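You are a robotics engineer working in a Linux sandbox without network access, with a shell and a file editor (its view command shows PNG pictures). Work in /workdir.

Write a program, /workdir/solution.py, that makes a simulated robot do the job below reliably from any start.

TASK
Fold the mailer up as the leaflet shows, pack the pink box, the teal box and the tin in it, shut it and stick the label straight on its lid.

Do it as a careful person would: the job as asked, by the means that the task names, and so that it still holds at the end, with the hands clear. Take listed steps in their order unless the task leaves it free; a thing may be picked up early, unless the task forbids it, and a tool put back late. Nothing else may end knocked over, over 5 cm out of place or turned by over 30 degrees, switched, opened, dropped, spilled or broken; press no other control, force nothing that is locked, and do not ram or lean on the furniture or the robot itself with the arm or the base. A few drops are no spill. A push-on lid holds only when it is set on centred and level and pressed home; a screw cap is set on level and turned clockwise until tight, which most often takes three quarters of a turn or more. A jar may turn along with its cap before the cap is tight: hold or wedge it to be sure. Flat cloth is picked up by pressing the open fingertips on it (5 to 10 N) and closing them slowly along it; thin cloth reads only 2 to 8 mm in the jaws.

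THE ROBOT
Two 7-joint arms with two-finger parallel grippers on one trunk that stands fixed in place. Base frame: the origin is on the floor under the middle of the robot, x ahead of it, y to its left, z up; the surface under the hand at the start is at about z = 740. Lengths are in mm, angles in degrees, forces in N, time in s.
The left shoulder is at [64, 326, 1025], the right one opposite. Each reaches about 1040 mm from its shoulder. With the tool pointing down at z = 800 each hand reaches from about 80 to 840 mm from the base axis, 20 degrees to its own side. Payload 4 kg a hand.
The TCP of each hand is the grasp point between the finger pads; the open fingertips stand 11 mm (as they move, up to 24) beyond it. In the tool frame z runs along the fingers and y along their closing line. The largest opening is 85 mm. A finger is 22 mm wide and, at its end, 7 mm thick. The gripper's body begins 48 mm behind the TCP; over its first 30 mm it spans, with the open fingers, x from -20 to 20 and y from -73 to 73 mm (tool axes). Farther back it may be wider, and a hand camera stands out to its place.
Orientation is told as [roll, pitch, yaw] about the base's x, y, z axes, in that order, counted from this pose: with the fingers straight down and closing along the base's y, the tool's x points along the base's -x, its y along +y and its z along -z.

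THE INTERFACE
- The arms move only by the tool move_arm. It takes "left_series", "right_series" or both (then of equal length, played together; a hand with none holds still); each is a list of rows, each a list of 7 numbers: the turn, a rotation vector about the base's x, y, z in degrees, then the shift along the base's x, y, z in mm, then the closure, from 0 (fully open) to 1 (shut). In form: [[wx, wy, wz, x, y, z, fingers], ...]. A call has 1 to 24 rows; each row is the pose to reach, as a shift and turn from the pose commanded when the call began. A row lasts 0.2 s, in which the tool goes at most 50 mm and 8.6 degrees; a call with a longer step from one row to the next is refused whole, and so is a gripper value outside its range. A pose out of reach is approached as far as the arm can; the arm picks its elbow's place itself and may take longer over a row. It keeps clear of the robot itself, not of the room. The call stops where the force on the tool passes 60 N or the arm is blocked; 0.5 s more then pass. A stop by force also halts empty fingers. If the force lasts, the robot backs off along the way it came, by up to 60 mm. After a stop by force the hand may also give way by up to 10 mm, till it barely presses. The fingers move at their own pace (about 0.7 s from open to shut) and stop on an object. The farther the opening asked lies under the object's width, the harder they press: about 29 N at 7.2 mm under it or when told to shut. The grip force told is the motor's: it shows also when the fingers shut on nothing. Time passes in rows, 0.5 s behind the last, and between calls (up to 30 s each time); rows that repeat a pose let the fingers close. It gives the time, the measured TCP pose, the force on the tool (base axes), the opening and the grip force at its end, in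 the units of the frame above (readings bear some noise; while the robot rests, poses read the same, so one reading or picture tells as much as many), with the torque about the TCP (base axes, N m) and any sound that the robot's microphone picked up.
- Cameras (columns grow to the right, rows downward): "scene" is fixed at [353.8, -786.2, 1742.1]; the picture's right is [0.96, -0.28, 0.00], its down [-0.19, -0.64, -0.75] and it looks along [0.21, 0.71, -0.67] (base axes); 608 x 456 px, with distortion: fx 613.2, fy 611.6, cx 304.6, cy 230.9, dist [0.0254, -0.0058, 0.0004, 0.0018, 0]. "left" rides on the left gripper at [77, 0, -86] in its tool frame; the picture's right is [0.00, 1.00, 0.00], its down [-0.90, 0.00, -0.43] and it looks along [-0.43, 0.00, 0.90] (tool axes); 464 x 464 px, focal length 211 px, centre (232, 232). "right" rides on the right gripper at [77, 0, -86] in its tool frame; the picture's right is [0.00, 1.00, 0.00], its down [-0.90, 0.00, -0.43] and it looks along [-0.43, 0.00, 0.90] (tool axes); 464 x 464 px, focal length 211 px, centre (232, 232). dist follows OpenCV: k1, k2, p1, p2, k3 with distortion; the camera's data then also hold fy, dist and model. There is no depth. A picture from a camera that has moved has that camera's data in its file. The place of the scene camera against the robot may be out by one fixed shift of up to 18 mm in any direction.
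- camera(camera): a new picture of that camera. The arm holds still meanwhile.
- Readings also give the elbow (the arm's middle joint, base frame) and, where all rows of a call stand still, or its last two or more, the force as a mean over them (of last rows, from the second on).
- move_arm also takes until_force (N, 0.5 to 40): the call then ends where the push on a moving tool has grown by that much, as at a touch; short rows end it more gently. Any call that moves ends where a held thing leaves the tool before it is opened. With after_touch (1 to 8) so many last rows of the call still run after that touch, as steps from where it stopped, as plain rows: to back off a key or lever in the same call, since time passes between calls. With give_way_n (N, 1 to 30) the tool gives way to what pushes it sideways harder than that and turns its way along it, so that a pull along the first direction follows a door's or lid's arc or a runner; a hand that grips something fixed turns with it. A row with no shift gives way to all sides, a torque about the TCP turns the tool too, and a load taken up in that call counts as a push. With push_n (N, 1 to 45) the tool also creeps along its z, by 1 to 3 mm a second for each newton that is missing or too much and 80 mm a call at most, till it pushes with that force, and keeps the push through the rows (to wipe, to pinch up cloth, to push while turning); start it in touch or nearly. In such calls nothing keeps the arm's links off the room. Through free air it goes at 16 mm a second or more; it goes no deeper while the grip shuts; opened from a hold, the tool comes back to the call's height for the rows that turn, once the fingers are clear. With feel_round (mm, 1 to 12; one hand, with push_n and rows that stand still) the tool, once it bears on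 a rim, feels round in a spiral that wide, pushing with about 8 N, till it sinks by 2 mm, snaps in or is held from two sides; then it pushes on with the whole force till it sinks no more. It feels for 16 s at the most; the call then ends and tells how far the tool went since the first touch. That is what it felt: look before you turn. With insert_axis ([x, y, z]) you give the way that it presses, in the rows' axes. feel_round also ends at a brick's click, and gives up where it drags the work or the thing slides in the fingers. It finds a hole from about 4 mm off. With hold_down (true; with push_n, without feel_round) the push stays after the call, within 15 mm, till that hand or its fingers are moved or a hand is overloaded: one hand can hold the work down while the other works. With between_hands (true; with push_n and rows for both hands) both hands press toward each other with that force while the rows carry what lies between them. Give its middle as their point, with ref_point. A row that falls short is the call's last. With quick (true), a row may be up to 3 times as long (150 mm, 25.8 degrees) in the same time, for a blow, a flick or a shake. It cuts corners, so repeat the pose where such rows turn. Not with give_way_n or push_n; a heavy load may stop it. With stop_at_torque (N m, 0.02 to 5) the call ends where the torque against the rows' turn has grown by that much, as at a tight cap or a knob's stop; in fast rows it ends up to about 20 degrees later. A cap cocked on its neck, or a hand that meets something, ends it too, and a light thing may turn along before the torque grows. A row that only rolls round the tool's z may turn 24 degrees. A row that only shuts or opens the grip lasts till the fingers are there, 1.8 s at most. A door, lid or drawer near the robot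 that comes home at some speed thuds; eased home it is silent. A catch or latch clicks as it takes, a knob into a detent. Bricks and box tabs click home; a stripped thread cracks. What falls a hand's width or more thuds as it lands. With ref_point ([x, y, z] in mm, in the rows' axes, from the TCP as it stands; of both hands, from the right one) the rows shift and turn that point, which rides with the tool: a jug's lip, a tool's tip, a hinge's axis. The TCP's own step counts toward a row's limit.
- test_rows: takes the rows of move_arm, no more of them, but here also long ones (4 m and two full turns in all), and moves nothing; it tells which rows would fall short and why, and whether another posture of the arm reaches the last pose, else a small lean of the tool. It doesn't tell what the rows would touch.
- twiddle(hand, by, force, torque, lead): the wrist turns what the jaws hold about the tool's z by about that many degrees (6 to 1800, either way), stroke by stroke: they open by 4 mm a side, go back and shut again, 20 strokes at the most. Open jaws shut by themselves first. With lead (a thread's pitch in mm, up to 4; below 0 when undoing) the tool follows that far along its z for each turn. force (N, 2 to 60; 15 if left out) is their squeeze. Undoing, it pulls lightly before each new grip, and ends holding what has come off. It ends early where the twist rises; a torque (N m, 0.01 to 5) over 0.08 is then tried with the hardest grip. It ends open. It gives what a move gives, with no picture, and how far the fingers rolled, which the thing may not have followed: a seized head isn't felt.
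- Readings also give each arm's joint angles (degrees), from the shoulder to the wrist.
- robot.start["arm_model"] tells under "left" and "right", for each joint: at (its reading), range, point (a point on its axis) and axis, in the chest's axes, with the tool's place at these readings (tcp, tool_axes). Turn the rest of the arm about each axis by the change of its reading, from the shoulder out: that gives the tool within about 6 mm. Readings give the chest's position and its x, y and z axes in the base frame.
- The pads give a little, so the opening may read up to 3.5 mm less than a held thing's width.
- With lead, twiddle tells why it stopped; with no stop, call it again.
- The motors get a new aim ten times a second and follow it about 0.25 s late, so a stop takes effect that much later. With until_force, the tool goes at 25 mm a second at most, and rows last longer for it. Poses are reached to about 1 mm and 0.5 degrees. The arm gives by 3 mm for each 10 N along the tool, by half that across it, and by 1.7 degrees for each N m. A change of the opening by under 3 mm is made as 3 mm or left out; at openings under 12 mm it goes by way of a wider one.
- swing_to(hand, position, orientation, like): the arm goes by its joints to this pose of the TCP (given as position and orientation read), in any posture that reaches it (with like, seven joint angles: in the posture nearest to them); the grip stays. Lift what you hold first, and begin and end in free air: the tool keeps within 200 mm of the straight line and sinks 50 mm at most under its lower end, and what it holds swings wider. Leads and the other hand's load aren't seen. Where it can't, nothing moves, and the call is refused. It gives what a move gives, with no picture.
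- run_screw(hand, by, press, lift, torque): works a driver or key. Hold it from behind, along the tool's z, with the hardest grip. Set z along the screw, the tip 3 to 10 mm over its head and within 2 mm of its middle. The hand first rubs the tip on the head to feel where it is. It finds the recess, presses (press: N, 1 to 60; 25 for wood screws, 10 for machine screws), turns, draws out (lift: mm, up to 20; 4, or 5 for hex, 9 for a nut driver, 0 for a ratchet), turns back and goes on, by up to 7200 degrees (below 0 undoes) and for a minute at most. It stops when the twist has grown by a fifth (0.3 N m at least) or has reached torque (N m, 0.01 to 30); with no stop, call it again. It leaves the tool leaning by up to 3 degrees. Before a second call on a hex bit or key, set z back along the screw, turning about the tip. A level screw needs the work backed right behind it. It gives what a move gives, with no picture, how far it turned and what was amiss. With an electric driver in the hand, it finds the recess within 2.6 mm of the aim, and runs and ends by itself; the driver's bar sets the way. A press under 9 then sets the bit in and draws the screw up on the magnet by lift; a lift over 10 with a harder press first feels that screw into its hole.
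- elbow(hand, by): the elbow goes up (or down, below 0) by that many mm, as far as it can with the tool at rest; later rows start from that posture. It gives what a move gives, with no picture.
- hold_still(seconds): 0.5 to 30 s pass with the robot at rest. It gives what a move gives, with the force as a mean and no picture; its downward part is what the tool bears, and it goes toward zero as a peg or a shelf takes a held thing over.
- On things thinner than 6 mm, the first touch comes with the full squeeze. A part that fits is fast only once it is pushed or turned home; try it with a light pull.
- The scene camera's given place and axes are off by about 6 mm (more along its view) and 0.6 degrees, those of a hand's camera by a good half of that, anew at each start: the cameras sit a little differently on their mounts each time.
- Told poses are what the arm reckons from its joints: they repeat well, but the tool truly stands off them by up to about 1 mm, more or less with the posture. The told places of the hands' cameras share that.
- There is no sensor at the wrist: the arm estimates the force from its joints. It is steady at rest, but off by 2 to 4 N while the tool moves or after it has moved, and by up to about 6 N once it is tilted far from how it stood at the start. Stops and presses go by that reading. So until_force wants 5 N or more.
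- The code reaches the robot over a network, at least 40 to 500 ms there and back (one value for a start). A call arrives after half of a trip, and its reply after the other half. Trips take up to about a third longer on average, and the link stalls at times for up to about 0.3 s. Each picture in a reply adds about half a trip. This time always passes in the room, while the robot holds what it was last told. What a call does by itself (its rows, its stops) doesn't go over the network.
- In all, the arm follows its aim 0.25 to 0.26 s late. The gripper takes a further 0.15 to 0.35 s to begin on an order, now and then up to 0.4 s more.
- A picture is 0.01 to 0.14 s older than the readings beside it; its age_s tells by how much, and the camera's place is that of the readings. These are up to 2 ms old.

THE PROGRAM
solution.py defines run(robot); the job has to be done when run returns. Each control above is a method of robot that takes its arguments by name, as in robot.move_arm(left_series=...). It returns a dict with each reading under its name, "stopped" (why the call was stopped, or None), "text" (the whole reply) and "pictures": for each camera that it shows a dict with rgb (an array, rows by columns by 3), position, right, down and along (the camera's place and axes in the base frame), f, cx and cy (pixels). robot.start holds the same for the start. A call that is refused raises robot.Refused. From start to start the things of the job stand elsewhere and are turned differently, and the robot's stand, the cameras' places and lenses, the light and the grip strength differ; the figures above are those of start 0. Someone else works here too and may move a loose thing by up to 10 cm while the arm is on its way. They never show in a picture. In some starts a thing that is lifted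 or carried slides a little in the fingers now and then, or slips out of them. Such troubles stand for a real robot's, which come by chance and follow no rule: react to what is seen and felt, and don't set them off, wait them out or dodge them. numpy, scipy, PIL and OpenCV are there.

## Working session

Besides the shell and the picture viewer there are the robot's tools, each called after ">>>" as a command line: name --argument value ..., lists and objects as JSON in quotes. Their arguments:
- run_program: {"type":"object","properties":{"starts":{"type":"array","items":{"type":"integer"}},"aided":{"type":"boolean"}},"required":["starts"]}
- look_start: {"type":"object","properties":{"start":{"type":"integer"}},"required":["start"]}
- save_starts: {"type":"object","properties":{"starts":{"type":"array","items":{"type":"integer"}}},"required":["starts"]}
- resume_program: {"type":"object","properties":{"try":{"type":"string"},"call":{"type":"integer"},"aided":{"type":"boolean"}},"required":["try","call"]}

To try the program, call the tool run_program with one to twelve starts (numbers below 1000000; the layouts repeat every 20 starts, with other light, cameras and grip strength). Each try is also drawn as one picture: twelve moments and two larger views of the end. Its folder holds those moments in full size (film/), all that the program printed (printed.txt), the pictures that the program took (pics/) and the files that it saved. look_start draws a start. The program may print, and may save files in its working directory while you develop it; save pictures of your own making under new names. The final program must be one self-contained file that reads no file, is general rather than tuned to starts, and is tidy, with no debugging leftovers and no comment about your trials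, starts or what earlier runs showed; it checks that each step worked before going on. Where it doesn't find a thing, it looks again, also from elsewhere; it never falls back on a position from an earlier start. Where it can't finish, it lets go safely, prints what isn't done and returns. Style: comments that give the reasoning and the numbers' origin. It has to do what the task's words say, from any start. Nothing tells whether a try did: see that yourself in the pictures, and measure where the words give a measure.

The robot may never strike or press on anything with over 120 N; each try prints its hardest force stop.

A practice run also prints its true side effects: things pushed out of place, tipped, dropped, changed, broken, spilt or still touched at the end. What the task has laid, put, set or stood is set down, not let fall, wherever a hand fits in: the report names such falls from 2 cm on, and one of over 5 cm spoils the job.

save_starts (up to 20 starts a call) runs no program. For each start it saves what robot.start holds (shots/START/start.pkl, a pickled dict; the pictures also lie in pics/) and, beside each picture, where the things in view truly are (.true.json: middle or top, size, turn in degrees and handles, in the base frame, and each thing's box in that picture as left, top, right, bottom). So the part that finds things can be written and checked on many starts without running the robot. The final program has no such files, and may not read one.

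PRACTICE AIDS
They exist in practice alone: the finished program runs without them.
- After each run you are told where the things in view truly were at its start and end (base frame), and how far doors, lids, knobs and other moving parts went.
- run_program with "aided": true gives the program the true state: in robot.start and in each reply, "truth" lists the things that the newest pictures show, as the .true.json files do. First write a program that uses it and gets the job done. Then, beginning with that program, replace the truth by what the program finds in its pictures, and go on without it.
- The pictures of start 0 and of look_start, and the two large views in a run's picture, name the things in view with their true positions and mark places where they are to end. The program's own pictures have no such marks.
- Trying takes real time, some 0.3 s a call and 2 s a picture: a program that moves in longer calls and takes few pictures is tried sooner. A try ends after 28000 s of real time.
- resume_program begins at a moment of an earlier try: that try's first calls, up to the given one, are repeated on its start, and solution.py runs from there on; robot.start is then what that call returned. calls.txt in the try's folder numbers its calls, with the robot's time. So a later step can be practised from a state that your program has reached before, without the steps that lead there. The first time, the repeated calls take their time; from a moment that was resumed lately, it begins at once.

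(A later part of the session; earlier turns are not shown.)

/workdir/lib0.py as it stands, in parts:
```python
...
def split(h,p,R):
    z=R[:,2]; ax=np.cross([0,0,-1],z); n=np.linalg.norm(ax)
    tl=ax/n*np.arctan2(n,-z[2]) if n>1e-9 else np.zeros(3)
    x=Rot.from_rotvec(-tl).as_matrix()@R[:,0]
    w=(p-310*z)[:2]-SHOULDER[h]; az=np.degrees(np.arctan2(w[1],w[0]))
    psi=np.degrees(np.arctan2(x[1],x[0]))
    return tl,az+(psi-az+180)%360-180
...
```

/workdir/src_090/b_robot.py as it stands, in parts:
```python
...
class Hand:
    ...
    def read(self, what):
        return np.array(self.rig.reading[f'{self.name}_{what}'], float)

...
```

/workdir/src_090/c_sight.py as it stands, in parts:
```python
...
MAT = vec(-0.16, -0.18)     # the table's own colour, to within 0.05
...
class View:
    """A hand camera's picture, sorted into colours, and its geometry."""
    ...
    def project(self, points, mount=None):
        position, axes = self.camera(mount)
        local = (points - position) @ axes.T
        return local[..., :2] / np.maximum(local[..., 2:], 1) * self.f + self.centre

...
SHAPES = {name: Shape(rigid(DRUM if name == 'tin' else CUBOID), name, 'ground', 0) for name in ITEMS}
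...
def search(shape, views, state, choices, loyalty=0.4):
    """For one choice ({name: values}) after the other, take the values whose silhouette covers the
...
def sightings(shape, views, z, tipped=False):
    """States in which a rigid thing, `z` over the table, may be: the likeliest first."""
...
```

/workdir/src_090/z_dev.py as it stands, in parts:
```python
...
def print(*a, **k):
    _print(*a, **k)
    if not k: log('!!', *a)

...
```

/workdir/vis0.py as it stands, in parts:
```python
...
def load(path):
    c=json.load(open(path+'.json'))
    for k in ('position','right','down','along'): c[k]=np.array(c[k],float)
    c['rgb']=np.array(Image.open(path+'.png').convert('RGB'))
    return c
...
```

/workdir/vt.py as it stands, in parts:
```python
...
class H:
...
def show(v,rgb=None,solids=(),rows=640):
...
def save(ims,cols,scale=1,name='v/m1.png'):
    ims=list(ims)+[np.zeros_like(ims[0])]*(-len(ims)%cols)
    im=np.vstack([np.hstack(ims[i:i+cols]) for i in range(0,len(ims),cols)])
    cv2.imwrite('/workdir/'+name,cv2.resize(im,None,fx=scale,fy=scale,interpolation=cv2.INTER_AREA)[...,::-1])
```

```bash
cd /workdir && cat src/h_job.py src/z_dev.py; cat mk.py vt.py
```

```text
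# -------------------------------------------------------------------------- the job

BOTH = (LEFT, RIGHT)
OVERVIEWS = ((600, 260, 10), (470, 200, 0), (620, 380, 25), (620, 140, 25))   # x, sideways, lean


class Job:
    def __init__(self, robot):
        self.rig = Rig(robot)
        self.hands = self.rig.hands
        self.state = None       # the mailer's place and the angles of its creases
        self.items, self.label, self.table = {}, None, None
        self.first_place = self.place = None

    @property
    def box(self):
        return frame_of(self.state)

    # Looking

    def pictures(self, sides, pose_of):
        self.rig.send(sides, pose_of)
        return [self.hands[side].picture() for side in sides]

    def overviews(self, views=()):
        """More and more pictures of the whole table, from one place after another."""
        for x, y, lean in OVERVIEWS:
            views = [*views, *self.pictures(BOTH, lambda hand: Pose(
                vec(x, -hand.side * y, TABLE + 340), spin(-Y * lean) @ upright(0), 85))]
            yield views

    def survey(self):
        """Find everything, and fit the cameras' mounts to the blank seen from all round."""
        views = [View(self.rig.robot.start['pictures'][hand.name], hand) for hand in self.hands.values()]
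        self.rig.together(lambda side: [self.hands[side].aim.above(330)])
        for hand in self.hands.values():
            hand.swing(hand.station(upright(0)), HOME)
        for views in self.overviews(views):
            self.state, quality = fit(MAILER, views, Map.blank(views), POSE_DOUBT)
            if quality > 0.4:
                break
        else:
            raise Trouble('the flat mailer is not to be seen')
        x, y, _ = self.box.at(HUB)
        spot = Frame.on_table(min(x, 620), y, SQUARE)
        # Turning tells a shift of the camera from one of the blank; height tells it from a tilt.
        views += self.pictures(BOTH, lambda hand: Pose(spot.at((hand.side * 130, -50, 150)), upright(0), 85))
        views += self.pictures(BOTH, lambda hand: viewpoint(spot, hand.side, -hand.side * 90))
        views += self.pictures(BOTH, lambda hand: Pose(spot.at((hand.side * 130, 40, 150)), upright(180), 85))
        self.state, quality = fit(MAILER, views, self.state, POSE_DOUBT, list(self.hands.values()))
        if quality < 0.6:
            raise Trouble('the pictures of the mailer do not agree')
        self.label = self.find_label(views)
        self.items = {name: self.find_item(name, views) for name in ITEMS}
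        self.table = Map(views, mailer_solids(self.state) + self.item_solids())

    def find(self, what, views, candidates):
        """The first of the `candidates` that these views give, or else further ones."""
        for views in chain([views], self.overviews()):
            for state in candidates(views):
                return state
        raise Trouble(f'the {what} is not to be seen')

    def find_item(self, name, views, z=0):
        return self.find(name, views, lambda views: (sightings(SHAPES[name], views, z)
                                                     or sightings(SHAPES[name], views, z, tipped=True)))

    def find_label(self, views):
        def on_feeder(state, views):
            top = frame_of(state).at([(x, y, FEEDER_TOP) for x in (-40, 0, 40) for y in (50, 90)])
            return max(view.sample(np.uint8(view.masks['feeder']), view.project(top)).mean()
                       for view in views) > 0.8

        return self.find('label', views, lambda views: [
            state for state in sightings(LABEL, views, FEEDER_TOP) if on_feeder(state, views)])

    def item_solids(self, but=None):
        return [SHAPES[name].solids(item)[0] for name, item in self.items.items() if name != but]

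    def look(self, sides=BOTH, expect=()):
        """Fit the mailer anew. `expect` has the creases that have just been worked, as they usually rest."""
        guess = {**self.state, **dict(expect)}
        spot = Frame.on_table(min(guess['x'], 620), guess['y'], SQUARE)
        for turn, enough in ((0, 0.6), (60, 0.6), (-120, 0.5), (-60, 0.45)):
            views = self.pictures(sides, lambda hand: viewpoint(
                spot, hand.side, lean_and_heading(hand.aim.R)[1] + turn))
            state, quality = locate(views, guess, list(expect))
            if quality > enough:
                self.state = state
                return views
        raise Trouble('the mailer is not to be seen')

    # Doing and checking

    def attempt(self, what, act, sides=BOTH):
        """Run an action; if it goes wrong, the hands at work let go and back out."""
        try:
            act()
            return True
        except Trouble as trouble:
            print(f'While trying to {what}: {trouble}')
            for side in sides:
                self.hands[side].withdraw()
            return False

    def fold(self, what, act, least, expect, sides=BOTH):
        """Do it until the creases stand at their `least` angles; `expect` is how they usually rest."""
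        for _ in range(4):
            went_well = self.attempt(what, act, sides)
            self.look(sides, expect if went_well else {name: self.state[name] for name in expect})
            if all(self.state[name] >= angle for name, angle in least.items()):
                return
        raise Trouble(f'could not {what}')

    def park(self, *sides):
        self.rig.send(sides, Hand.parking)

    def lies_at(self, goal, near):
        return (np.linalg.norm(self.box.origin - goal.origin) < near
                and abs(wrap(self.state['yaw'] - SQUARE)) < near / 2)

    # Making room

    def handle_item(self, name, leans, offset, stops_from, wide=66):
        """Look at the thing from close by, take it, and carry it through the (frame, height) stops."""
        hand = self.hands[LEFT]
        solids = mailer_solids(self.state) + self.item_solids(but=name)

        def poses(frame, lean):
            stops = [(frame, 0), (frame, SKIM), *stops_from(frame)]
            return [item_grip(at, lean, offset, z) for at, z in stops]

        for _ in range(4):
            item = self.items[name]
            for lean, frame in product(leans, grip_frames(self.table, name, item, solids)[:3]):
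                over = item_grip(frame, lean, offset).opened(wide).backed(120)
                if hand.best_room([over, *poses(frame, lean)]) > 6:
                    break
            else:
                raise Trouble(f'the {name} is out of reach')
            hand.reach([over, *poses(frame, lean)])
            now = self.items[name] = self.find_item(name, [hand.picture()], item['z'])
            turned = 0 if name == 'tin' else wrap(now['yaw'] - item['yaw'], 90)
            moved = np.hypot(now['x'] - item['x'], now['y'] - item['y'])
            if moved < 15 and abs(turned) < 12:
                if np.linalg.norm(hand.aim.p - over.p) > 5:     # it had to look from elsewhere
                    hand.reach([over, *poses(frame, lean)])
                grip, *way = poses(Frame(frame_of(now).origin, spin(Z * turned) @ frame.R), lean)
                return carry_item(hand, name, grip, way, wide)
        raise Trouble(f'the {name} does not stay put')

    def move_aside(self, name, solids):
        spot = free_spot(self.table, solids + mailer_solids(self.state), self.item_solids(but=name),
                         self.items[name])

        def stops(frame):
            return [(Frame(spot, frame.R), SKIM), (Frame(spot, frame.R), -1)]

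        self.park(RIGHT)
        self.attempt(f'move the {name} aside', lambda: self.handle_item(name, (12, 25, 38), 0, stops), [LEFT])
        self.items[name] = self.find_item(name, [self.hands[LEFT].picture()])

    def clear(self, solids):
        """Move the things that lie on the ground of these solids."""
        for _ in range(3 * len(ITEMS)):
            away = dict(zip(self.items, Map.away(solids, self.items.values())))
            if min(away.values()) > 45:
                return
            self.move_aside(min(away, key=away.get), solids)
        raise Trouble('could not clear a place for the mailer')

    def bring_to(self, goal, walls):
        """Drag the mailer there by an ear of one of these walls, which still lie flat."""
        for _ in range(8):
            if self.lies_at(goal, 10):
                return
            frames = route(self.table, self.state, goal)
            own = [self.box.local(solid) for solid in mailer_solids(self.state)]
            self.clear([frame.at(solid) for frame in frames for solid in own] + low_zones(goal, self.place))
            self.park(*BOTH)
            hand, ear, count = choose_ear(self.rig, self.table, self.state, self.items, walls, frames)
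            name = ('ear', ear.side, ear.wall)
            if self.attempt('drag the mailer',
                            lambda: drag_by_ear(hand, ear, self.state[name] < 30, frames[:count])):
                end = frames[count - 1]
                self.state.update(x=end.origin[0], y=end.origin[1], yaw=spin_of(end.R)[2])
            self.look(expect={name: 45 if ear.side == LEFT else 13})
        raise Trouble('could not bring the mailer to its place')

    def lay_out(self):
        """The back wall is worked from behind, so the mailer lies nearer for that than for the rest."""
        edge, standing = self.table.edge, {**self.state, 'back': 90}
        self.place = work_place(self.table, standing, self.items,
                                np.arange(max(545, edge + 55), max(585, edge + 60), 10), (565, 30))
        nearest, ideal = max(470, edge + 35), (520, self.place.origin[1])
        self.first_place = work_place(self.table, self.state, self.items,
                                      np.arange(nearest, max(541, nearest + 1), 10), ideal)
        self.bring_to(self.first_place, (BACK, FRONT))
        self.clear(low_zones(self.first_place, self.place))

    def keep_in_place(self):
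        if not self.lies_at(self.place, 20):
            frames = route(self.table, self.state, self.place)
            if self.attempt('put the box back', lambda: drag_by_wall(self.rig, self.box, frames)):
                self.state.update(x=self.place.origin[0], y=self.place.origin[1], yaw=SQUARE)
            self.look()

    # Folding

    def raise_wall(self, wall):
        name = 'back' if wall == BACK else 'front'
        left, right = ('ear', LEFT, wall), ('ear', RIGHT, wall)
        self.fold(f'bend the {name} wall up',
                  lambda: bend_wall(self.rig, self.box, wall, self.state[left] < 30),
                  {name: 45}, {name: 67, left: 0})
        self.fold(f'crease the {name} wall', lambda: crease_wall(self.rig, self.box, wall, self.state[name]),
                  {name: 80}, {name: 89, left: -39, right: -39})

    def raise_back_wall(self):
        self.raise_wall(BACK)

    def raise_front_wall(self):
        self.bring_to(self.place, (FRONT,))
        self.raise_wall(FRONT)

    def close_side(self, side):
        rig, holder = self.rig, self.hands[-side]
        ears = [('ear', side, wall) for wall in (BACK, FRONT)]
        outer, top, inner = (('outer', side), ('top', side), ('inner', side))
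        self.keep_in_place()
        for _ in range(3):
            held = self.box
            if self.attempt('hold the front wall', lambda: take_front_wall(rig, held, holder.side)):
                break
            self.look()
        else:
            raise Trouble('could not hold the front wall')
        self.fold('fold the ears in', lambda: fold_ears(rig, self.box, side),
                  dict.fromkeys(ears, 55), dict.fromkeys(ears, 83), [side])
        self.fold('lift the side flap', lambda: scoop_side(rig, self.box, side, held),
                  {outer: 18}, {outer: 33}, [side])
        self.fold('roll the side wall',
                  lambda: roll_side(rig, self.box, side, self.state[top] + self.state[inner] > 40),
                  {outer: 80, top: 60, inner: 60}, dict.fromkeys((outer, top, inner), 90), [side])
        leave_front_wall(holder, held)
        self.state.update(dict.fromkeys(ears, 90))
        self.look()

    def close_sides(self):
        for side in BOTH:
            self.close_side(side)

    def place_inside(self, name):
        """Find the thing again. Returns where in the box it lies, or None if it is not in there."""
        views = self.look([LEFT])
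        place = seen_inside(self.box, name, views)
        if place is None:
            self.items[name] = self.find_item(name, views)
            place = self.box.local(frame_of(self.items[name]).origin)[:2]
        if (np.abs(place) < (85, 48)).all():
            x, y, _ = self.box.at((*place, 0))
            self.items[name] = {'x': x, 'y': y, 'yaw': self.state['yaw'], 'z': 3, 'tipped': False}
            return place

    def pack_item(self, name, slot):
        """Returns where in the box it came to lie."""
        place = None
        for tries_left in range(4, -1, -1):
            self.keep_in_place()
            self.park(RIGHT)
            stops, lean, wide = way_into(self.box, slot), 12, 66
            if place is not None:   # between the walls there is less room to open the jaws or to lean
                stops, lean, wide = stops[-2:], 12 if max(place[1], slot[1]) > -8 else 0, 56
            elif from_shoulder(self.items[name]['x'], self.items[name]['y'])[0] > 760:
                self.move_aside(name, low_zones(self.box))
            self.attempt(f'pack the {name}', lambda: self.handle_item(
                name, [lean], GRIP_OFFSET[name], lambda frame: stops, wide), [LEFT])
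            place = self.place_inside(name)
            if place is None:
                continue
            # One that has slipped in close to a side wall leaves no room for a finger, and may stay.
            if np.linalg.norm(place - slot) < 16 or abs(place[0]) > 48 or tries_left < 2:
                return place
        raise Trouble(f'could not pack the {name}')

    def pack(self):
        pink_at = self.pack_item('pink box', BOX_SLOTS[RIGHT])
        self.pack_item('teal box', BOX_SLOTS[LEFT if pink_at[0] > 0 else RIGHT])
        self.pack_item('tin', TIN_SLOT)

    def shut(self):
        rig, wings = self.rig, [('wing', side) for side in BOTH]
        self.keep_in_place()
        self.look()
        self.fold('bend the wings in', lambda: bend_wings(rig, self.box),
                  dict.fromkeys(wings, 45), dict.fromkeys(wings, 67))
        self.fold('crease the wings', lambda: crease_wings(rig, self.box),
                  dict.fromkeys(wings, 79), dict.fromkeys(wings, 97))
        self.fold('bend the tuck flap', lambda: bend_tuck(rig, self.box), {'tuck': 30}, {'tuck': 46})
        self.fold('shut the lid', lambda: shut_lid(rig, self.box, self.state['lid'], self.state['tuck']),
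                  {'lid': 72}, {'lid': 90, 'tuck': 90})

    # Labelling

    def label_place(self):
        return self.box.shifted(*LABEL_PLACE)

    def move_label(self):
        close = frame_of(self.label).tip((0, -30, 180), leaning(RIGHT, 0, 15), 85)
        self.label = self.find_label(self.pictures([RIGHT], lambda hand: close))
        feeder, place = frame_of(self.label), self.label_place()
        self.park(*BOTH)
        hand, grip = choose_label_grip(self.rig, feeder, place)
        hand.reach(grip.all_poses(feeder, place), 190, back=40)
        peel_label(hand, grip, feeder)
        lay_label(hand, grip, place)

    def label_on_lid(self):
        return label_at(self.look(), self.label_place())

    def stick_label(self):
        for _ in range(3):
            self.attempt('move the label', self.move_label)
            for side in BOTH:   # one after the other: the right arm may lie under the left
                self.park(side)
            label = self.label_on_lid()
            if label:
                break
        else:
            raise Trouble('could not get the label onto the lid')
        self.park(LEFT)
        press_label(self.hands[RIGHT], Frame.on_table(label['x'], label['y'], label['yaw']))
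        label = self.label_on_lid()
        if not label or abs(wrap(label['yaw'] - self.state['yaw'], 180)) > 6:
            raise Trouble('the label does not lie straight on the lid')


def run(robot):
    job = Job(robot)
    steps = [('find the things', job.survey), ('lay the blank out', job.lay_out),
             ('raise the back wall', job.raise_back_wall), ('raise the front wall', job.raise_front_wall),
             ('close the sides', job.close_sides), ('pack the things', job.pack),
             ('shut the lid', job.shut), ('stick the label on', job.stick_label)]
    try:
        while steps:
            steps[0][1]()
            del steps[0]
        print('The mailer is folded, packed, shut and labelled.')
    except Exception as trouble:    # whatever it was, the hands have to let go and get clear
        print(f'Stopped: {trouble}. Not done: {", ".join(what for what, _ in steps)}.')
        for hand in job.hands.values():
            hand.withdraw()
    with suppress(Trouble):
        job.park(*BOTH)
# ---- development only
import pickle, traceback, os, time
SHOTS, TRUTH, AT, LOG, EXPERIMENT = [], {}, {}, open('log.txt', 'w'), None
JOINTS = []
NAMES = {'front wall': 'front', 'back wall': 'back', 'lid': 'lid', 'tuck flap': 'tuck'}
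for _sn, _s in (('left', -1), ('right', 1)):
    NAMES.update({f'{_sn} front ear': ('ear', _s, -1), f'{_sn} back ear': ('ear', _s, 1), f'{_sn} lid wing': ('wing', _s),
                  f'{_sn} outer wall': ('outer', _s), f'{_sn} wall top': ('top', _s), f'{_sn} inner wall': ('inner', _s)})
def log(*a): print(*a, file=LOG, flush=True)
_print = print
def print(*a, **k):
    _print(*a, **k)
    if not k: log('!!', *a)

class Spy:
    def __init__(self, robot):
        self.r, self.start, self.Refused, self.tag, self.n, self.t = robot, robot.start, robot.Refused, 'start', 0, 0
        self.note(robot.start)
        for c in ('left', 'right'):
            if c in robot.start.get('pictures', {}): SHOTS.append(dict(tag='start', cam=c, pic=robot.start['pictures'][c], truth=dict(TRUTH), n=0))
    def note(self, rep):
        for t in rep.get('truth') or []: TRUTH[t['name']] = {**t, 'n': self.n}
        self.t = rep.get('t', self.t)
    def __getattr__(self, name):
        f = getattr(self.r, name)
        def call(**kw):
            try: rep = f(**kw)
            except self.Refused as e:
                log('   refused', name, e); raise
            self.n += 1; self.note(rep)
            if name == 'camera': SHOTS.append(dict(tag=self.tag, cam=kw['camera'], pic=rep['pictures'][kw['camera']], truth=dict(TRUTH), n=self.n))
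            if name == 'swing_to': log(f'   swing {kw["hand"]} #{self.n}')
            if rep.get('stopped') or 'out of reach' in rep.get('text', ''): log(f'   stop #{self.n}', rep.get('stopped'), [l for l in rep['text'].split('\n') if 'reach' in l][:1])
            if name != 'camera': JOINTS.append((self.n, name, self.tag, [rep.get(h + '_joint angles') for h in ('left', 'right')], [(rep.get(h + '_position'), rep.get(h + '_orientation'), rep.get(h + '_contact_force'), rep.get(h + '_finger_gap')) for h in ('left', 'right')], kw))
            if rep.get('heard'): log(f'   heard #{self.n}', rep['heard'])
            return rep
        return call

def instrument(job, spy):
    def short(n): return ''.join(w[0] for w in n.split())
    def terr(state, name, per=360):
        t = TRUTH.get(name)
        if not t: return f"{state['x']:.0f},{state['y']:.0f},{state['yaw']:.0f}"
        return f"{t['centre'][0]:.0f},{t['centre'][1]:.0f},{t['yaw']:.0f} err {state['x']-t['centre'][0]:.1f},{state['y']-t['centre'][1]:.1f},{wrap(state['yaw']-t['yaw'], per):.1f}" + (f" tilt {t['tilt']}" if t.get('tilt') else '')
    def wrapm(name, before=None, after=None):
        f = getattr(job, name)
        def g(*a, **k):
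            if before: before(*a, **k)
            r = f(*a, **k)
            if after: after(r, *a, **k)
            return r
        setattr(job, name, g)
    def after_look(r, *a, **k):
        s = job.state; js = ''
        for n, key in NAMES.items():
            t = TRUTH.get('mailer ' + n, {}); tv = t.get('now'); old = '?' if t.get('n', 0) < spy.n - 2 else ''
            if key in dict(k.get('expect', a[1] if len(a) > 1 else ())) or (tv is not None and abs(tv - s[key]) > 8 and not old):
                js += f" {short(n)}={s[key]:.0f}" + (f"({tv:.0f}{old})" if tv is not None else '')
        SHOTS[-1]['state'] = dict(s)
        log(f'  look #{spy.n} t={spy.t:.0f} q={QUAL[-1]:.2f}', terr(s, 'mailer'), js)
    def before_attempt(what, *a, **k):
        spy.tag = what; log(what, f'#{spy.n}'); dump()
    wrapm('look', after=after_look); wrapm('attempt', before=before_attempt)
    wrapm('find_item', after=lambda r, n, *v: log(f'  {n} #{spy.n}', terr(r, n, 90)))
    wrapm('find_label', after=lambda r, v: log(f'  label #{spy.n}', terr(r, 'label')))
    wrapm('label_on_lid', after=lambda r: log('  on lid', r and terr(r, 'label'), r and (job.box.local(frame_of(r).origin).round(1), round(r['yaw'] - job.state['yaw'], 1))))
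    wrapm('survey', after=lambda r: log('  survey', terr(job.state, 'mailer'), job.table.edge, [h.mount.round(1) for h in job.hands.values()]))
    wrapm('bring_to', before=lambda goal, w: log('  goal', goal.origin[:2]))
    def dump():
        d = {k: v for k, v in vars(job).items() if k in ('state', 'items', 'label')}
        d.update(table=job.table and vars(job.table), places=[p and p.origin for p in (job.first_place, job.place)],
                 mounts=[h.mount for h in job.hands.values()], start={k: spy.start[k] for k in ('arm_model', 'chest position', 'chest axes')},
                 aims=[tuple(h.aim) for h in job.hands.values()])
        AT[spy.n] = pickle.dumps({**d, 'table': None}); AT['table'] = d['table']
    def keep(name):
        def before(*a):
            log(f'== {name} {a} #{spy.n} t={spy.t:.0f}'); dump()
        wrapm(name, before=before)
    for name in ('lay_out', 'raise_back_wall', 'raise_front_wall', 'close_side', 'pack', 'shut', 'stick_label'): keep(name)

QUAL = [0]
_fit = fit
def fit(*a, **k):
    r = _fit(*a, **k); QUAL.append(r[1]); return r
_check = check_grip
def check_grip(hand, low, high, what):
    log(f'   grip {what} {hand.gap:.1f}'); _check(hand, low, high, what)
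_lih = label_in_hand
def label_in_hand(view, place):
    r = _lih(view, place); t = TRUTH.get('label')
    log('   in hand', place.local(r.origin).round(1), spin_of(place.R.T @ r.R)[2].round(1), round(QUAL[-1], 2), t and ('true', place.local(t['centre']).round(0), round(wrap(t['yaw'] - spin_of(place.R)[2])))); return r
_ce = choose_ear
def choose_ear(*a):
    r = _ce(*a); log('  ear', r[0].name, r[1][1:], r[2], 'of', len(a[-1])); return r
_cl = choose_label_grip
def choose_label_grip(*a):
    r = _cl(*a); log('  label grip', r[0].name, r[1]); return r

_Job, _run = Job, run
def run(robot):
    global Job
    spy = Spy(robot)
    def Job(robot):
        saved = pickle.loads(RESUME) if RESUME else None
        if saved: spy.start = {**spy.start, **saved['start']}
        job = _Job(robot); instrument(job, spy)
        if saved:
            job.state, job.items, job.label = saved['state'], saved['items'], saved['label']
            for s in [*job.items.values(), job.label]: s.setdefault('tipped', False)
            job.table = Map.__new__(Map); vars(job.table).update(saved['table'])
            job.first_place, job.place = [p if p is None else Frame.on_table(p[0], p[1], SQUARE) for p in saved['places']]
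            for h, m, a in zip(job.hands.values(), saved['mounts'], saved['aims']): h.mount, h.aim = m, Pose(*a)
            for name in SKIP: setattr(job, name, lambda: None)
        if EXPERIMENT: EXPERIMENT(job); raise SystemExit
        return job
    try: _run(spy)
    except SystemExit: pass
    except Exception:
        log('CRASH', traceback.format_exc()); _print('CRASH', traceback.format_exc()[-200:])
    log('end', spy.n, spy.t)
    pickle.dump(SHOTS, open('shots.pkl', 'wb')); pickle.dump(AT, open('at.pkl', 'wb')); pickle.dump(JOINTS, open('joints.pkl', 'wb'))
def tv(*names): return ' '.join(f"{''.join(w[0] for w in n.split())}={TRUTH.get('mailer '+n,{}).get('now',float('nan')):.0f}" for n in names)
"""mk.py final | dev [NNN_startS:K first_step] [extra.py]"""
import sys
P=['a_base','b_robot','c_sight','d_fold','e_move','f_items','g_label','h_job']
s=''.join(open(f'/workdir/src/{p}.py').read().rstrip('\n')+'\n\n\n' for p in P).rstrip('\n')+'\n'
if sys.argv[1]=='dev':
    s+='\n\n'+open('/workdir/src/z_dev.py').read()
    a=sys.argv[2:]
    if a and '_start' in a[0]:
        import pickle
        r,k=a[0].split(':'); A=pickle.load(open(f'/workdir/runs/{r}/at.pkl','rb')); blob=pickle.dumps({**pickle.loads(A[int(k)]),'table':A['table']})
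        order=['survey','lay_out','raise_back_wall','raise_front_wall','close_sides','pack','shut','stick_label']
        s+=f"RESUME={blob!r}\nSKIP={order[:order.index(a[1])]!r}\n"; a=a[2:]
    else: s+='RESUME=None\n'
    for x in a: s+=open(x).read()
compile(s,'solution','exec'); open('/workdir/solution.py','w').write(s)
import pickle,time,sys,numpy as np,cv2
from fake2 import loadsrc
G=loadsrc('a_base','b_robot','c_sight','d_fold'); globals().update({k:v for k,v in G.items() if k[0]!='_'})
class H:
    def __init__(s,n): s.name=n; s.mount=np.zeros(6)
NAMES={'front wall':'front','back wall':'back','lid':'lid','tuck flap':'tuck'}
for sn,s in (('left',-1),('right',1)):
    NAMES.update({f'{sn} front ear':('ear',s,-1),f'{sn} back ear':('ear',s,1),f'{sn} lid wing':('wing',s),f'{sn} outer wall':('outer',s),f'{sn} wall top':('top',s),f'{sn} inner wall':('inner',s)})
def tstate(T):
    t=T['mailer']; st={'x':t['centre'][0],'y':t['centre'][1],'yaw':t['yaw']}
    for n,k in NAMES.items(): st[k]=T.get('mailer '+n,{}).get('now',0)
    return st
def loadrun(r):
    S=pickle.load(open(f'/workdir/runs/{r}/shots.pkl','rb')); hs={n:H(n) for n in ('left','right')}
    return S,hs
PAL={'table':(0,120,0),'card':(200,150,80),'grey':(128,128,128),'pink box':(255,100,180),'teal box':(0,200,220),'tin':(255,255,0),'label':(255,255,255)}
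def show(v,rgb=None,solids=(),rows=640):
    im=np.zeros((*v.size,3),np.uint8)
    if rgb is None:
        for k,c in PAL.items(): im[v.masks[k]]=c
    else: im=cv2.resize(rgb,None,fx=2,fy=2)
    for so in solids:
        a,b,t=v.outline(so); C=np.vstack(so)
        for p in v.project(C[a]*(1-t)+C[b]*t): cv2.circle(im,(int(round(p[0]*16)),int(round(p[1]*16))),16,(255,0,0),-1,cv2.LINE_AA,4)
    return im[:rows]
def save(ims,cols,scale=1,name='v/m1.png'):
    ims=list(ims)+[np.zeros_like(ims[0])]*(-len(ims)%cols)
    im=np.vstack([np.hstack(ims[i:i+cols]) for i in range(0,len(ims),cols)])
    cv2.imwrite('/workdir/'+name,cv2.resize(im,None,fx=scale,fy=scale,interpolation=cv2.INTER_AREA)[...,::-1])
```

```bash
cd /workdir && ls runs/091_start329/ runs/091_start329/pics | head -80; cat runs/091_start329/printed.txt; tail -30 runs/091_start329/calls.txt | cut -c1-200; cat runs/091_start329/pics/$(ls runs/091_start329/pics | grep json | tail -1)
```

```text
runs/091_start329/:
calls.txt
film
film.png
pics
printed.txt
solution.py

runs/091_start329/pics:
000_left.json
000_left.png
000_right.json
000_right.png
000_scene.json
000_scene.png
007_left.json
007_left.png
008_right.json
008_right.png
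011_left.json
011_left.png
012_right.json
012_right.png
015_left.json
015_left.png
016_right.json
016_right.png
024_left.json
024_left.png
025_right.json
025_right.png
029_left.json
029_left.png
032_left.json
032_left.png
033_right.json
033_right.png
038_left.json
038_left.png
039_right.json
039_right.png
042_left.json
042_left.png
043_right.json
043_right.png
045_left.json
045_left.png
046_right.json
046_right.png
058_left.json
058_left.png
060_left.json
060_left.png
061_right.json
061_right.png
064_left.json
064_left.png
065_right.json
065_right.png
067_left.json
067_left.png
069_right.json
069_right.png
071_left.json
071_left.png
072_right.json
072_right.png
Stopped: the pink box is not to be seen. Not done: lay the blank out, raise the back wall, raise the front wall, close the sides, pack the things, shut the lid, stick the label on.
34 101.7 s move_arm
35 102.0 s camera
36 102.9 s camera
37 107.4 s move_arm
38 109.3 s move_arm
39 112.0 s move_arm
40 114.3 s move_arm
41 116.1 s move_arm
42 118.5 s move_arm
43 122.5 s move_arm
44 122.9 s camera
45 128.3 s move_arm
46 128.7 s camera
47 129.6 s camera
48 131.5 s move_arm
49 131.9 s camera
50 132.7 s camera
51 136.1 s move_arm
52 136.4 s camera
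53 137.2 s camera
54 140.4 s move_arm
55 140.7 s camera
56 141.6 s camera
57 144.8 s move_arm
58 146.3 s move_arm
59 147.4 s move_arm
60 149.2 s move_arm
61 150.7 s move_arm
62 151.8 s move_arm
63 154.5 s move_arm
{"position": [653.5, -140.1, 1191.1], "right": [0.0004, -1.0, -0.001], "down": [-0.9999, -0.0004, 0.0111], "along": [-0.0111, 0.001, -0.9999], "f": 210.9, "cx": 232.0, "cy": 232.0, "age_s": 0.036}
```

View /workdir/runs/091_start329/film.png

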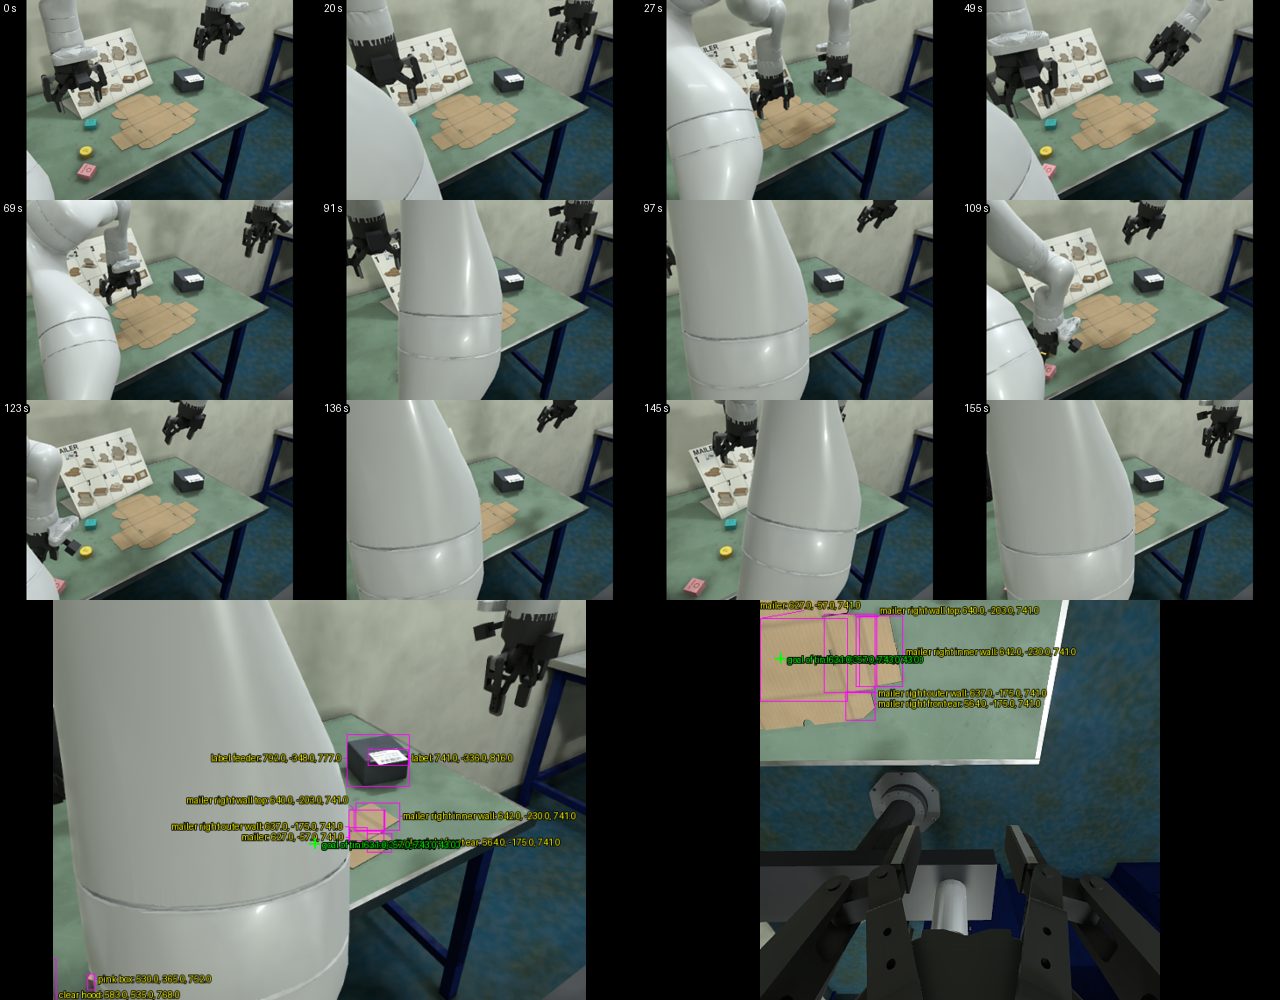

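```bash
cd /workdir && cat > lp.py <<'EOF'
from vt import *
import json,glob,os
from PIL import Image
def loadpics(run, cams=('left','right')):
    hs={n:H(n) for n in ('left','right')}; out=[]
    for f in sorted(glob.glob(f'/workdir/runs/{run}/pics/*.json')):
        n,c=os.path.basename(f)[:-5].split('_')
        if c not in cams: continue
        d=json.load(open(f)); d['rgb']=np.array(Image.open(f[:-5]+'.png').convert('RGB'))
        out.append((int(n),c,d,hs[c]))
    return out
EOF
cat > t29.py <<'EOF'
from lp import *
P=loadpics('091_start329',('left',))
ims=[]
for n,c,d,h in P:
    if n in (7,45,58,60,67):
        v=View(d,h); ims+= [show(v,d['rgb'],rows=928),show(v,rows=928)]
        print(n,[ (round(s['x']),round(s['y'])) for s in sightings(SHAPES['pink box'],[v],0)])
save(ims[::2]+ims[1::2],5,0.4)
EOF
python3 t29.py
```

```text
7 []
45 []
58 []
60 []
67 []
```

View /workdir/v/m1.png

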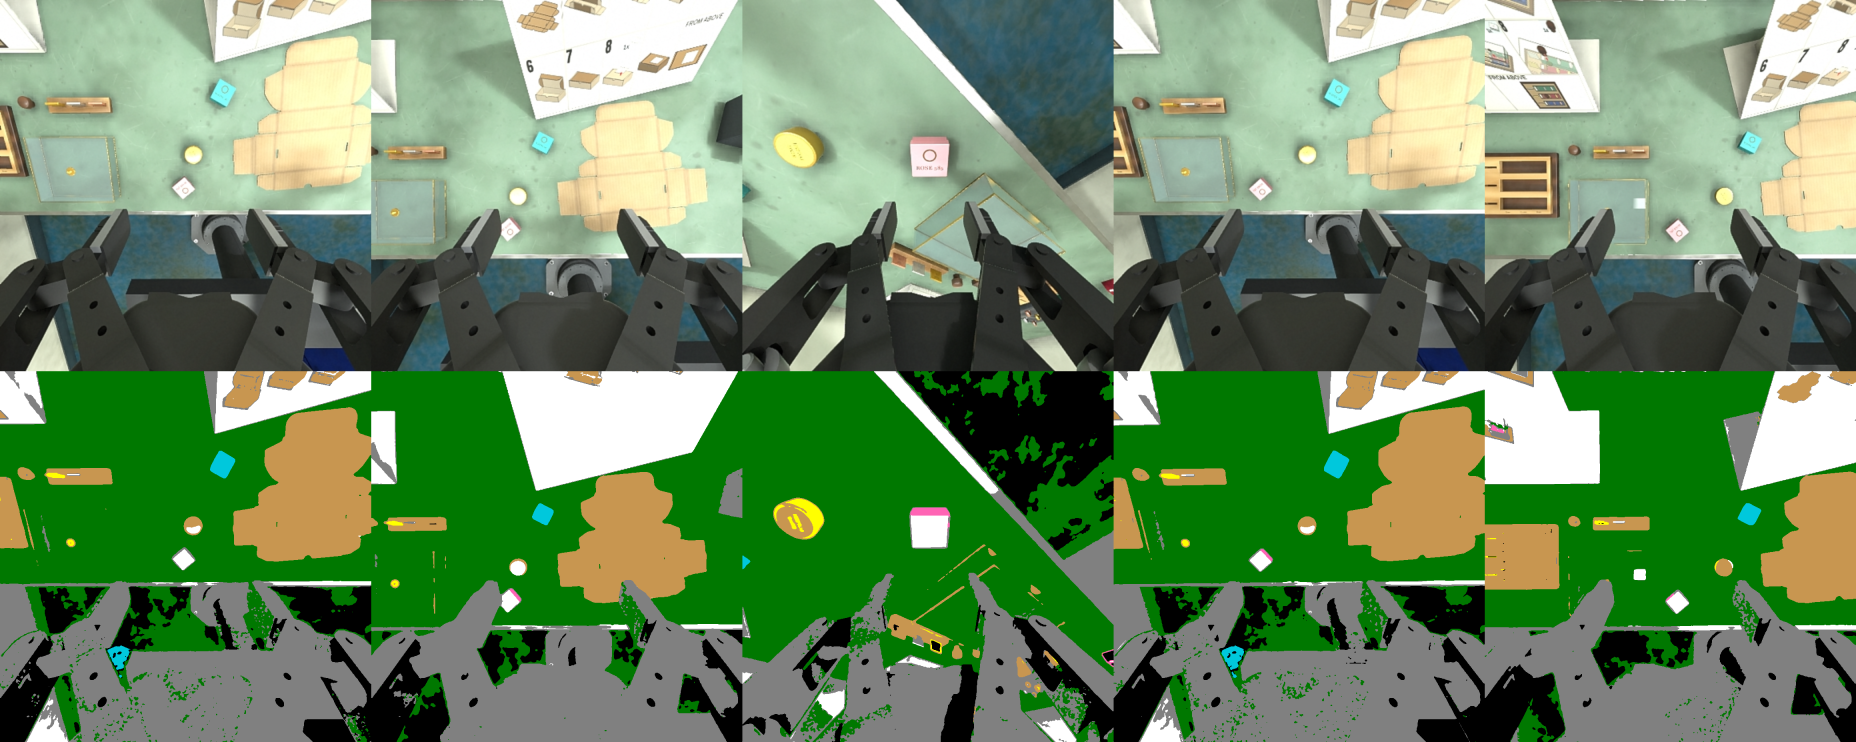

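```bash
cd /workdir && cat > t30.py <<'EOF'
from lp import *
P=loadpics('091_start329')
objs={'pink':(530,365,24),'tin':None}
for n,c,d,h in P:
    v=View(d,h); rgb=d['rgb']
    tb=np.median(rgb[v.masks['bare'][::2,::2]],axis=0)
    out=f'{n} {c} table {tb} '
    def at(p):
        u=v.project(np.array([p[0],p[1],740+p[2]]))/2
        if not (3<u[0]<460 and 3<u[1]<300): return None
        x,y=np.int32(u); return np.percentile(rgb[y-3:y+4,x-3:x+4].reshape(-1,3),70,axis=0).astype(int)
    if n>=58: out+=f"pink {at((530,365,24))} "
    out+=f"card {at((627,-57,3))} label {at((741,-336,75))}"
    print(out)
import pickle
EOF
python3 t30.py; ls shots | tr '\n' ' '; ls shots/0 shots/0/pics 2>/dev/null; cat shots/0/pics/000_left.true.json | head -c 1500
```

```text
0 left table [175. 210. 176.] card [255 255 200] label None
0 right table [115. 132. 109.] card [175 147 109] label None
7 left table [168. 202. 169.] card [255 234 174] label None
8 right table [111. 128. 106.] card [171 142 103] label [235 223 216]
11 left table [190. 228. 191.] card [255 233 172] label None
12 right table [125. 142. 119.] card [177 147 105] label None
15 left table [48. 50. 42.] card [255 255 199] label [255 255 255]
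16 right table [112. 130. 105.] card [190 159 118] label None
24 left table [169. 203. 169.] card [213 182 132] label None
25 right table [126. 144. 120.] card [129 105  73] label None
29 left table [158. 190. 159.] card None label None
32 left table [165. 199. 166.] card [251 220 163] label None
33 right table [124. 142. 118.] card [179 150 108] label [255 247 239]
38 left table [166. 200. 167.] card [255 243 185] label None
39 right table [118. 134. 112.] card [191 160 119] label None
42 left table [156. 187. 156.] card [255 253 194] label None
43 right table [111. 128. 107.] card [188 157 117] label [240 229 221]
45 left table [162. 195. 163.] card [255 247 188] label None
46 right table [109. 126. 104.] card [175 146 107] label [230 219 212]
58 left table [166. 199. 166.] pink [255 241 244] card None label None
60 left table [164. 197. 165.] pink [255 246 249] card [255 227 170] label None
61 right table [122. 140. 116.] pink None card [185 154 112] label [255 243 234]
64 left table [191. 228. 192.] pink [255 255 253] card [255 255 210] label None
65 right table [120. 137. 115.] pink None card [195 163 121] label None
67 left table [151. 182. 151.] pink [255 237 238] card [255 246 188] label None
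69 right table [123. 142. 118.] pink None card [208 174 129] label [255 251 243]
71 left table [167. 201. 167.] pink [75 70 69] card [255 252 192] label None
72 right table [114. 131. 109.] pink None card [181 152 112] label [238 226 219]
0 1 10 11 12 13 14 15 16 17 18 19 2 3 4 5 6 7 8 9 shots/0:
pics
start.pkl

shots/0/pics:
000_left.json
000_left.png
000_left.true.json
000_right.json
000_right.png
000_right.true.json
000_scene.json
000_scene.png
000_scene.true.json
{"time_s": 0.0, "things": [{"name": "mailer", "centre": [606.0, 66.0, 741.0], "size": [186.0, 99.0, 3.0], "yaw": -116.0, "tilt": 0, "foot_top_z": [740.0, 743.0], "box": [74, 211, 175, 282]}, {"name": "pink box", "centre": [514.0, 333.0, 752.0], "size": [42.0, 42.0, 24.0], "yaw": 168.0, "tilt": 0, "foot_top_z": [740.0, 764.0], "box": [241, 195, 269, 224]}, {"name": "mailer inside", "top": [609.0, 65.0, 743.0], "size": [142.0, 72.0], "yaw": -116.0}, {"name": "teal box", "centre": [752.0, 320.0, 752.0], "size": [42.0, 42.0, 24.0], "yaw": -117.0, "tilt": 0, "foot_top_z": [740.0, 764.0], "box": [233, 294, 257, 318]}, {"name": "tin", "centre": [744.0, 431.0, 750.0], "size": [44.0, 44.0, 21.0], "yaw": 116.0, "tilt": 0, "foot_top_z": [740.0, 761.0], "box": [282, 293, 303, 313]}, {"name": "label", "centre": [670.0, -181.0, 816.0], "size": [76.0, 60.0, 0.0], "yaw": -114.0, "tilt": 0, "foot_top_z": [815.0, 816.0], "box": [0, 293, 6, 316]}, {"name": "mailer left front ear", "centre": [589.0, 198.0, 741.0], "handles": [[599.0, 211.0, 741.0]], "moves": "turns", "axis": [0.9, -0.43, 0.0], "pivot": [577.0, 180.0, 741.0], "now": -0.0, "shut_open": [90.0, 0.0], "box": [174, 229, 199, 254]}, {"name": "mailer right inner wall", "centre": [530.0, -89.0, 741.0], "handles": [[523.0, -104.0, 741.0]], "moves": "turns", "axis": [-0.9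, 0.43, 0.0], "pivot": [541.0, -68.0, 741.0], "now": 0.0, "shut_open": [90.0, 0.0], "box": [19, 191, 50, 240]}, {"name": "mailer right front ear", "centre": [492.0, -2.0, 
```

>>> save_starts --starts '[1000,1001,1002,1003,1004,1005,1006,1007,1008,1009,1010,1011,1012,1013,1014,1015,1016,1017,1018,1019]'

```text
shots/1000: start.pkl, pics/000_scene.true.json, pics/000_right.true.json, pics/000_left.true.json
shots/1001: start.pkl, pics/000_scene.true.json, pics/000_right.true.json, pics/000_left.true.json
shots/1002: start.pkl, pics/000_scene.true.json, pics/000_right.true.json, pics/000_left.true.json
shots/1003: start.pkl, pics/000_scene.true.json, pics/000_right.true.json, pics/000_left.true.json
shots/1004: start.pkl, pics/000_scene.true.json, pics/000_right.true.json, pics/000_left.true.json
shots/1005: start.pkl, pics/000_scene.true.json, pics/000_right.true.json, pics/000_left.true.json
shots/1006: start.pkl, pics/000_scene.true.json, pics/000_right.true.json, pics/000_left.true.json
shots/1007: start.pkl, pics/000_scene.true.json, pics/000_right.true.json, pics/000_left.true.json
shots/1008: start.pkl, pics/000_scene.true.json, pics/000_right.true.json, pics/000_left.true.json
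shots/1009: start.pkl, pics/000_scene.true.json, pics/000_right.true.json, pics/000_left.true.json
shots/1010: start.pkl, pics/000_scene.true.json, pics/000_right.true.json, pics/000_left.true.json
shots/1011: start.pkl, pics/000_scene.true.json, pics/000_right.true.json, pics/000_left.true.json
shots/1012: start.pkl, pics/000_scene.true.json, pics/000_right.true.json, pics/000_left.true.json
shots/1013: start.pkl, pics/000_scene.true.json, pics/000_right.true.json, pics/000_left.true.json
shots/1014: start.pkl, pics/000_scene.true.json, pics/000_right.true.json, pics/000_left.true.json
shots/1015: start.pkl, pics/000_scene.true.json, pics/000_right.true.json, pics/000_left.true.json
shots/1016: start.pkl, pics/000_scene.true.json, pics/000_right.true.json, pics/000_left.true.json
shots/1017: start.pkl, pics/000_scene.true.json, pics/000_right.true.json, pics/000_left.true.json
shots/1018: start.pkl, pics/000_scene.true.json, pics/000_right.true.json, pics/000_left.true.json
shots/1019: start.pkl, pics/000_scene.true.json, pics/000_right.true.json, pics/000_left.true.json
```

```bash
cd /workdir && cat > t31.py <<'EOF'
from lp import *
import re
seen={}
for d in sorted(glob.glob('/workdir/runs/*_start*'))+sorted(glob.glob('/workdir/shots/*')):
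    s=int(re.search(r'(\d+)$',d).group(1))
    if s in seen or not os.path.exists(d+'/pics/000_left.png'): continue
    if 'runs' in d:
        try:
            if 'resum' in open(d+'/calls.txt').read()[:300]: continue
        except Exception: pass
    r=[]
    for c in ('left','right'):
        rgb=np.float32(Image.open(d+f'/pics/000_{c}.png').convert('RGB'))+1
        col=np.log(rgb[...,::2]/rgb[...,1:2]); t=MAT
        for rad in (.16,.1,.07):
            near=(rgb.max(2)>35)&(np.linalg.norm(col-t,axis=2)<rad)
            if near.sum()>2500: t=np.median(col[near],axis=0); L=np.median(rgb[...,1][near]); P=np.percentile(rgb[...,1][near],90)
        r+=[L,P,*t]
    seen[s]=r
A=np.array(list(seen.values())); S=np.array(list(seen))
print(len(S))
L=np.r_[A[:,0],A[:,4]]; print('level pct',np.percentile(L,[0,1,5,25,50,75,90,95,99,100]))
o=np.argsort(-np.maximum(A[:,0],A[:,4]))[:16]; print([(int(S[i]),int(A[i,0]),int(A[i,4])) for i in o])
o=np.argsort(np.minimum(A[:,0],A[:,4]))[:10]; print([(int(S[i]),int(A[i,0]),int(A[i,4])) for i in o])
print(np.percentile(np.r_[A[:,2:4],A[:,6:8]],[0,5,50,95,100],axis=0).round(3))
print(np.corrcoef(A[:,0],A[:,4])[0,1])
EOF
python3 t31.py
```

```text
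90
level pct [ 88.    95.37 101.95 114.   127.   141.   149.1  152.   170.94 210.  ]
[(329, 210, 133), (210, 125, 182), (207, 144, 168), (5, 128, 166), (111, 163, 130), (117, 161, 126), (118, 152, 155), (102, 103, 153), (3, 152, 144), (107, 151, 133), (215, 132, 151), (119, 151, 144), (325, 149, 151), (1016, 151, 140), (114, 134, 150), (116, 150, 149)]
[(328, 88, 108), (1000, 93, 129), (112, 96, 121), (204, 97, 147), (320, 98, 123), (322, 98, 115), (1008, 100, 106), (100, 101, 115), (321, 101, 127), (1015, 102, 110)]
[[-0.266 -0.288]
 [-0.233 -0.26 ]
 [-0.158 -0.194]
 [-0.103 -0.118]
 [-0.081 -0.071]]
0.40731535712197803
```

>>> save_starts --starts '[1020,1021,1022,1023,1024,1025,1026,1027,1028,1029,1030,1031,1032,1033,1034,1035,1036,1037,1038,1039]'

```text
shots/1020: start.pkl, pics/000_scene.true.json, pics/000_right.true.json, pics/000_left.true.json
shots/1021: start.pkl, pics/000_scene.true.json, pics/000_right.true.json, pics/000_left.true.json
shots/1022: start.pkl, pics/000_scene.true.json, pics/000_right.true.json, pics/000_left.true.json
shots/1023: start.pkl, pics/000_scene.true.json, pics/000_right.true.json, pics/000_left.true.json
shots/1024: start.pkl, pics/000_scene.true.json, pics/000_right.true.json, pics/000_left.true.json
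shots/1025: start.pkl, pics/000_scene.true.json, pics/000_right.true.json, pics/000_left.true.json
shots/1026: start.pkl, pics/000_scene.true.json, pics/000_right.true.json, pics/000_left.true.json
shots/1027: start.pkl, pics/000_scene.true.json, pics/000_right.true.json, pics/000_left.true.json
shots/1028: start.pkl, pics/000_scene.true.json, pics/000_right.true.json, pics/000_left.true.json
shots/1029: start.pkl, pics/000_scene.true.json, pics/000_right.true.json, pics/000_left.true.json
shots/1030: start.pkl, pics/000_scene.true.json, pics/000_right.true.json, pics/000_left.true.json
shots/1031: start.pkl, pics/000_scene.true.json, pics/000_right.true.json, pics/000_left.true.json
shots/1032: start.pkl, pics/000_scene.true.json, pics/000_right.true.json, pics/000_left.true.json
shots/1033: start.pkl, pics/000_scene.true.json, pics/000_right.true.json, pics/000_left.true.json
shots/1034: start.pkl, pics/000_scene.true.json, pics/000_right.true.json, pics/000_left.true.json
shots/1035: start.pkl, pics/000_scene.true.json, pics/000_right.true.json, pics/000_left.true.json
shots/1036: start.pkl, pics/000_scene.true.json, pics/000_right.true.json, pics/000_left.true.json
shots/1037: start.pkl, pics/000_scene.true.json, pics/000_right.true.json, pics/000_left.true.json
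shots/1038: start.pkl, pics/000_scene.true.json, pics/000_right.true.json, pics/000_left.true.json
shots/1039: start.pkl, pics/000_scene.true.json, pics/000_right.true.json, pics/000_left.true.json
```

>>> save_starts --starts '[1040,1041,1042,1043,1044,1045,1046,1047,1048,1049,1050,1051,1052,1053,1054,1055,1056,1057,1058,1059]'

```text
shots/1040: start.pkl, pics/000_scene.true.json, pics/000_right.true.json, pics/000_left.true.json
shots/1041: start.pkl, pics/000_scene.true.json, pics/000_right.true.json, pics/000_left.true.json
shots/1042: start.pkl, pics/000_scene.true.json, pics/000_right.true.json, pics/000_left.true.json
shots/1043: start.pkl, pics/000_scene.true.json, pics/000_right.true.json, pics/000_left.true.json
shots/1044: start.pkl, pics/000_scene.true.json, pics/000_right.true.json, pics/000_left.true.json
shots/1045: start.pkl, pics/000_scene.true.json, pics/000_right.true.json, pics/000_left.true.json
shots/1046: start.pkl, pics/000_scene.true.json, pics/000_right.true.json, pics/000_left.true.json
shots/1047: start.pkl, pics/000_scene.true.json, pics/000_right.true.json, pics/000_left.true.json
shots/1048: start.pkl, pics/000_scene.true.json, pics/000_right.true.json, pics/000_left.true.json
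shots/1049: start.pkl, pics/000_scene.true.json, pics/000_right.true.json, pics/000_left.true.json
shots/1050: start.pkl, pics/000_scene.true.json, pics/000_right.true.json, pics/000_left.true.json
shots/1051: start.pkl, pics/000_scene.true.json, pics/000_right.true.json, pics/000_left.true.json
shots/1052: start.pkl, pics/000_scene.true.json, pics/000_right.true.json, pics/000_left.true.json
shots/1053: start.pkl, pics/000_scene.true.json, pics/000_right.true.json, pics/000_left.true.json
shots/1054: start.pkl, pics/000_scene.true.json, pics/000_right.true.json, pics/000_left.true.json
shots/1055: start.pkl, pics/000_scene.true.json, pics/000_right.true.json, pics/000_left.true.json
shots/1056: start.pkl, pics/000_scene.true.json, pics/000_right.true.json, pics/000_left.true.json
shots/1057: start.pkl, pics/000_scene.true.json, pics/000_right.true.json, pics/000_left.true.json
shots/1058: start.pkl, pics/000_scene.true.json, pics/000_right.true.json, pics/000_left.true.json
shots/1059: start.pkl, pics/000_scene.true.json, pics/000_right.true.json, pics/000_left.true.json
```

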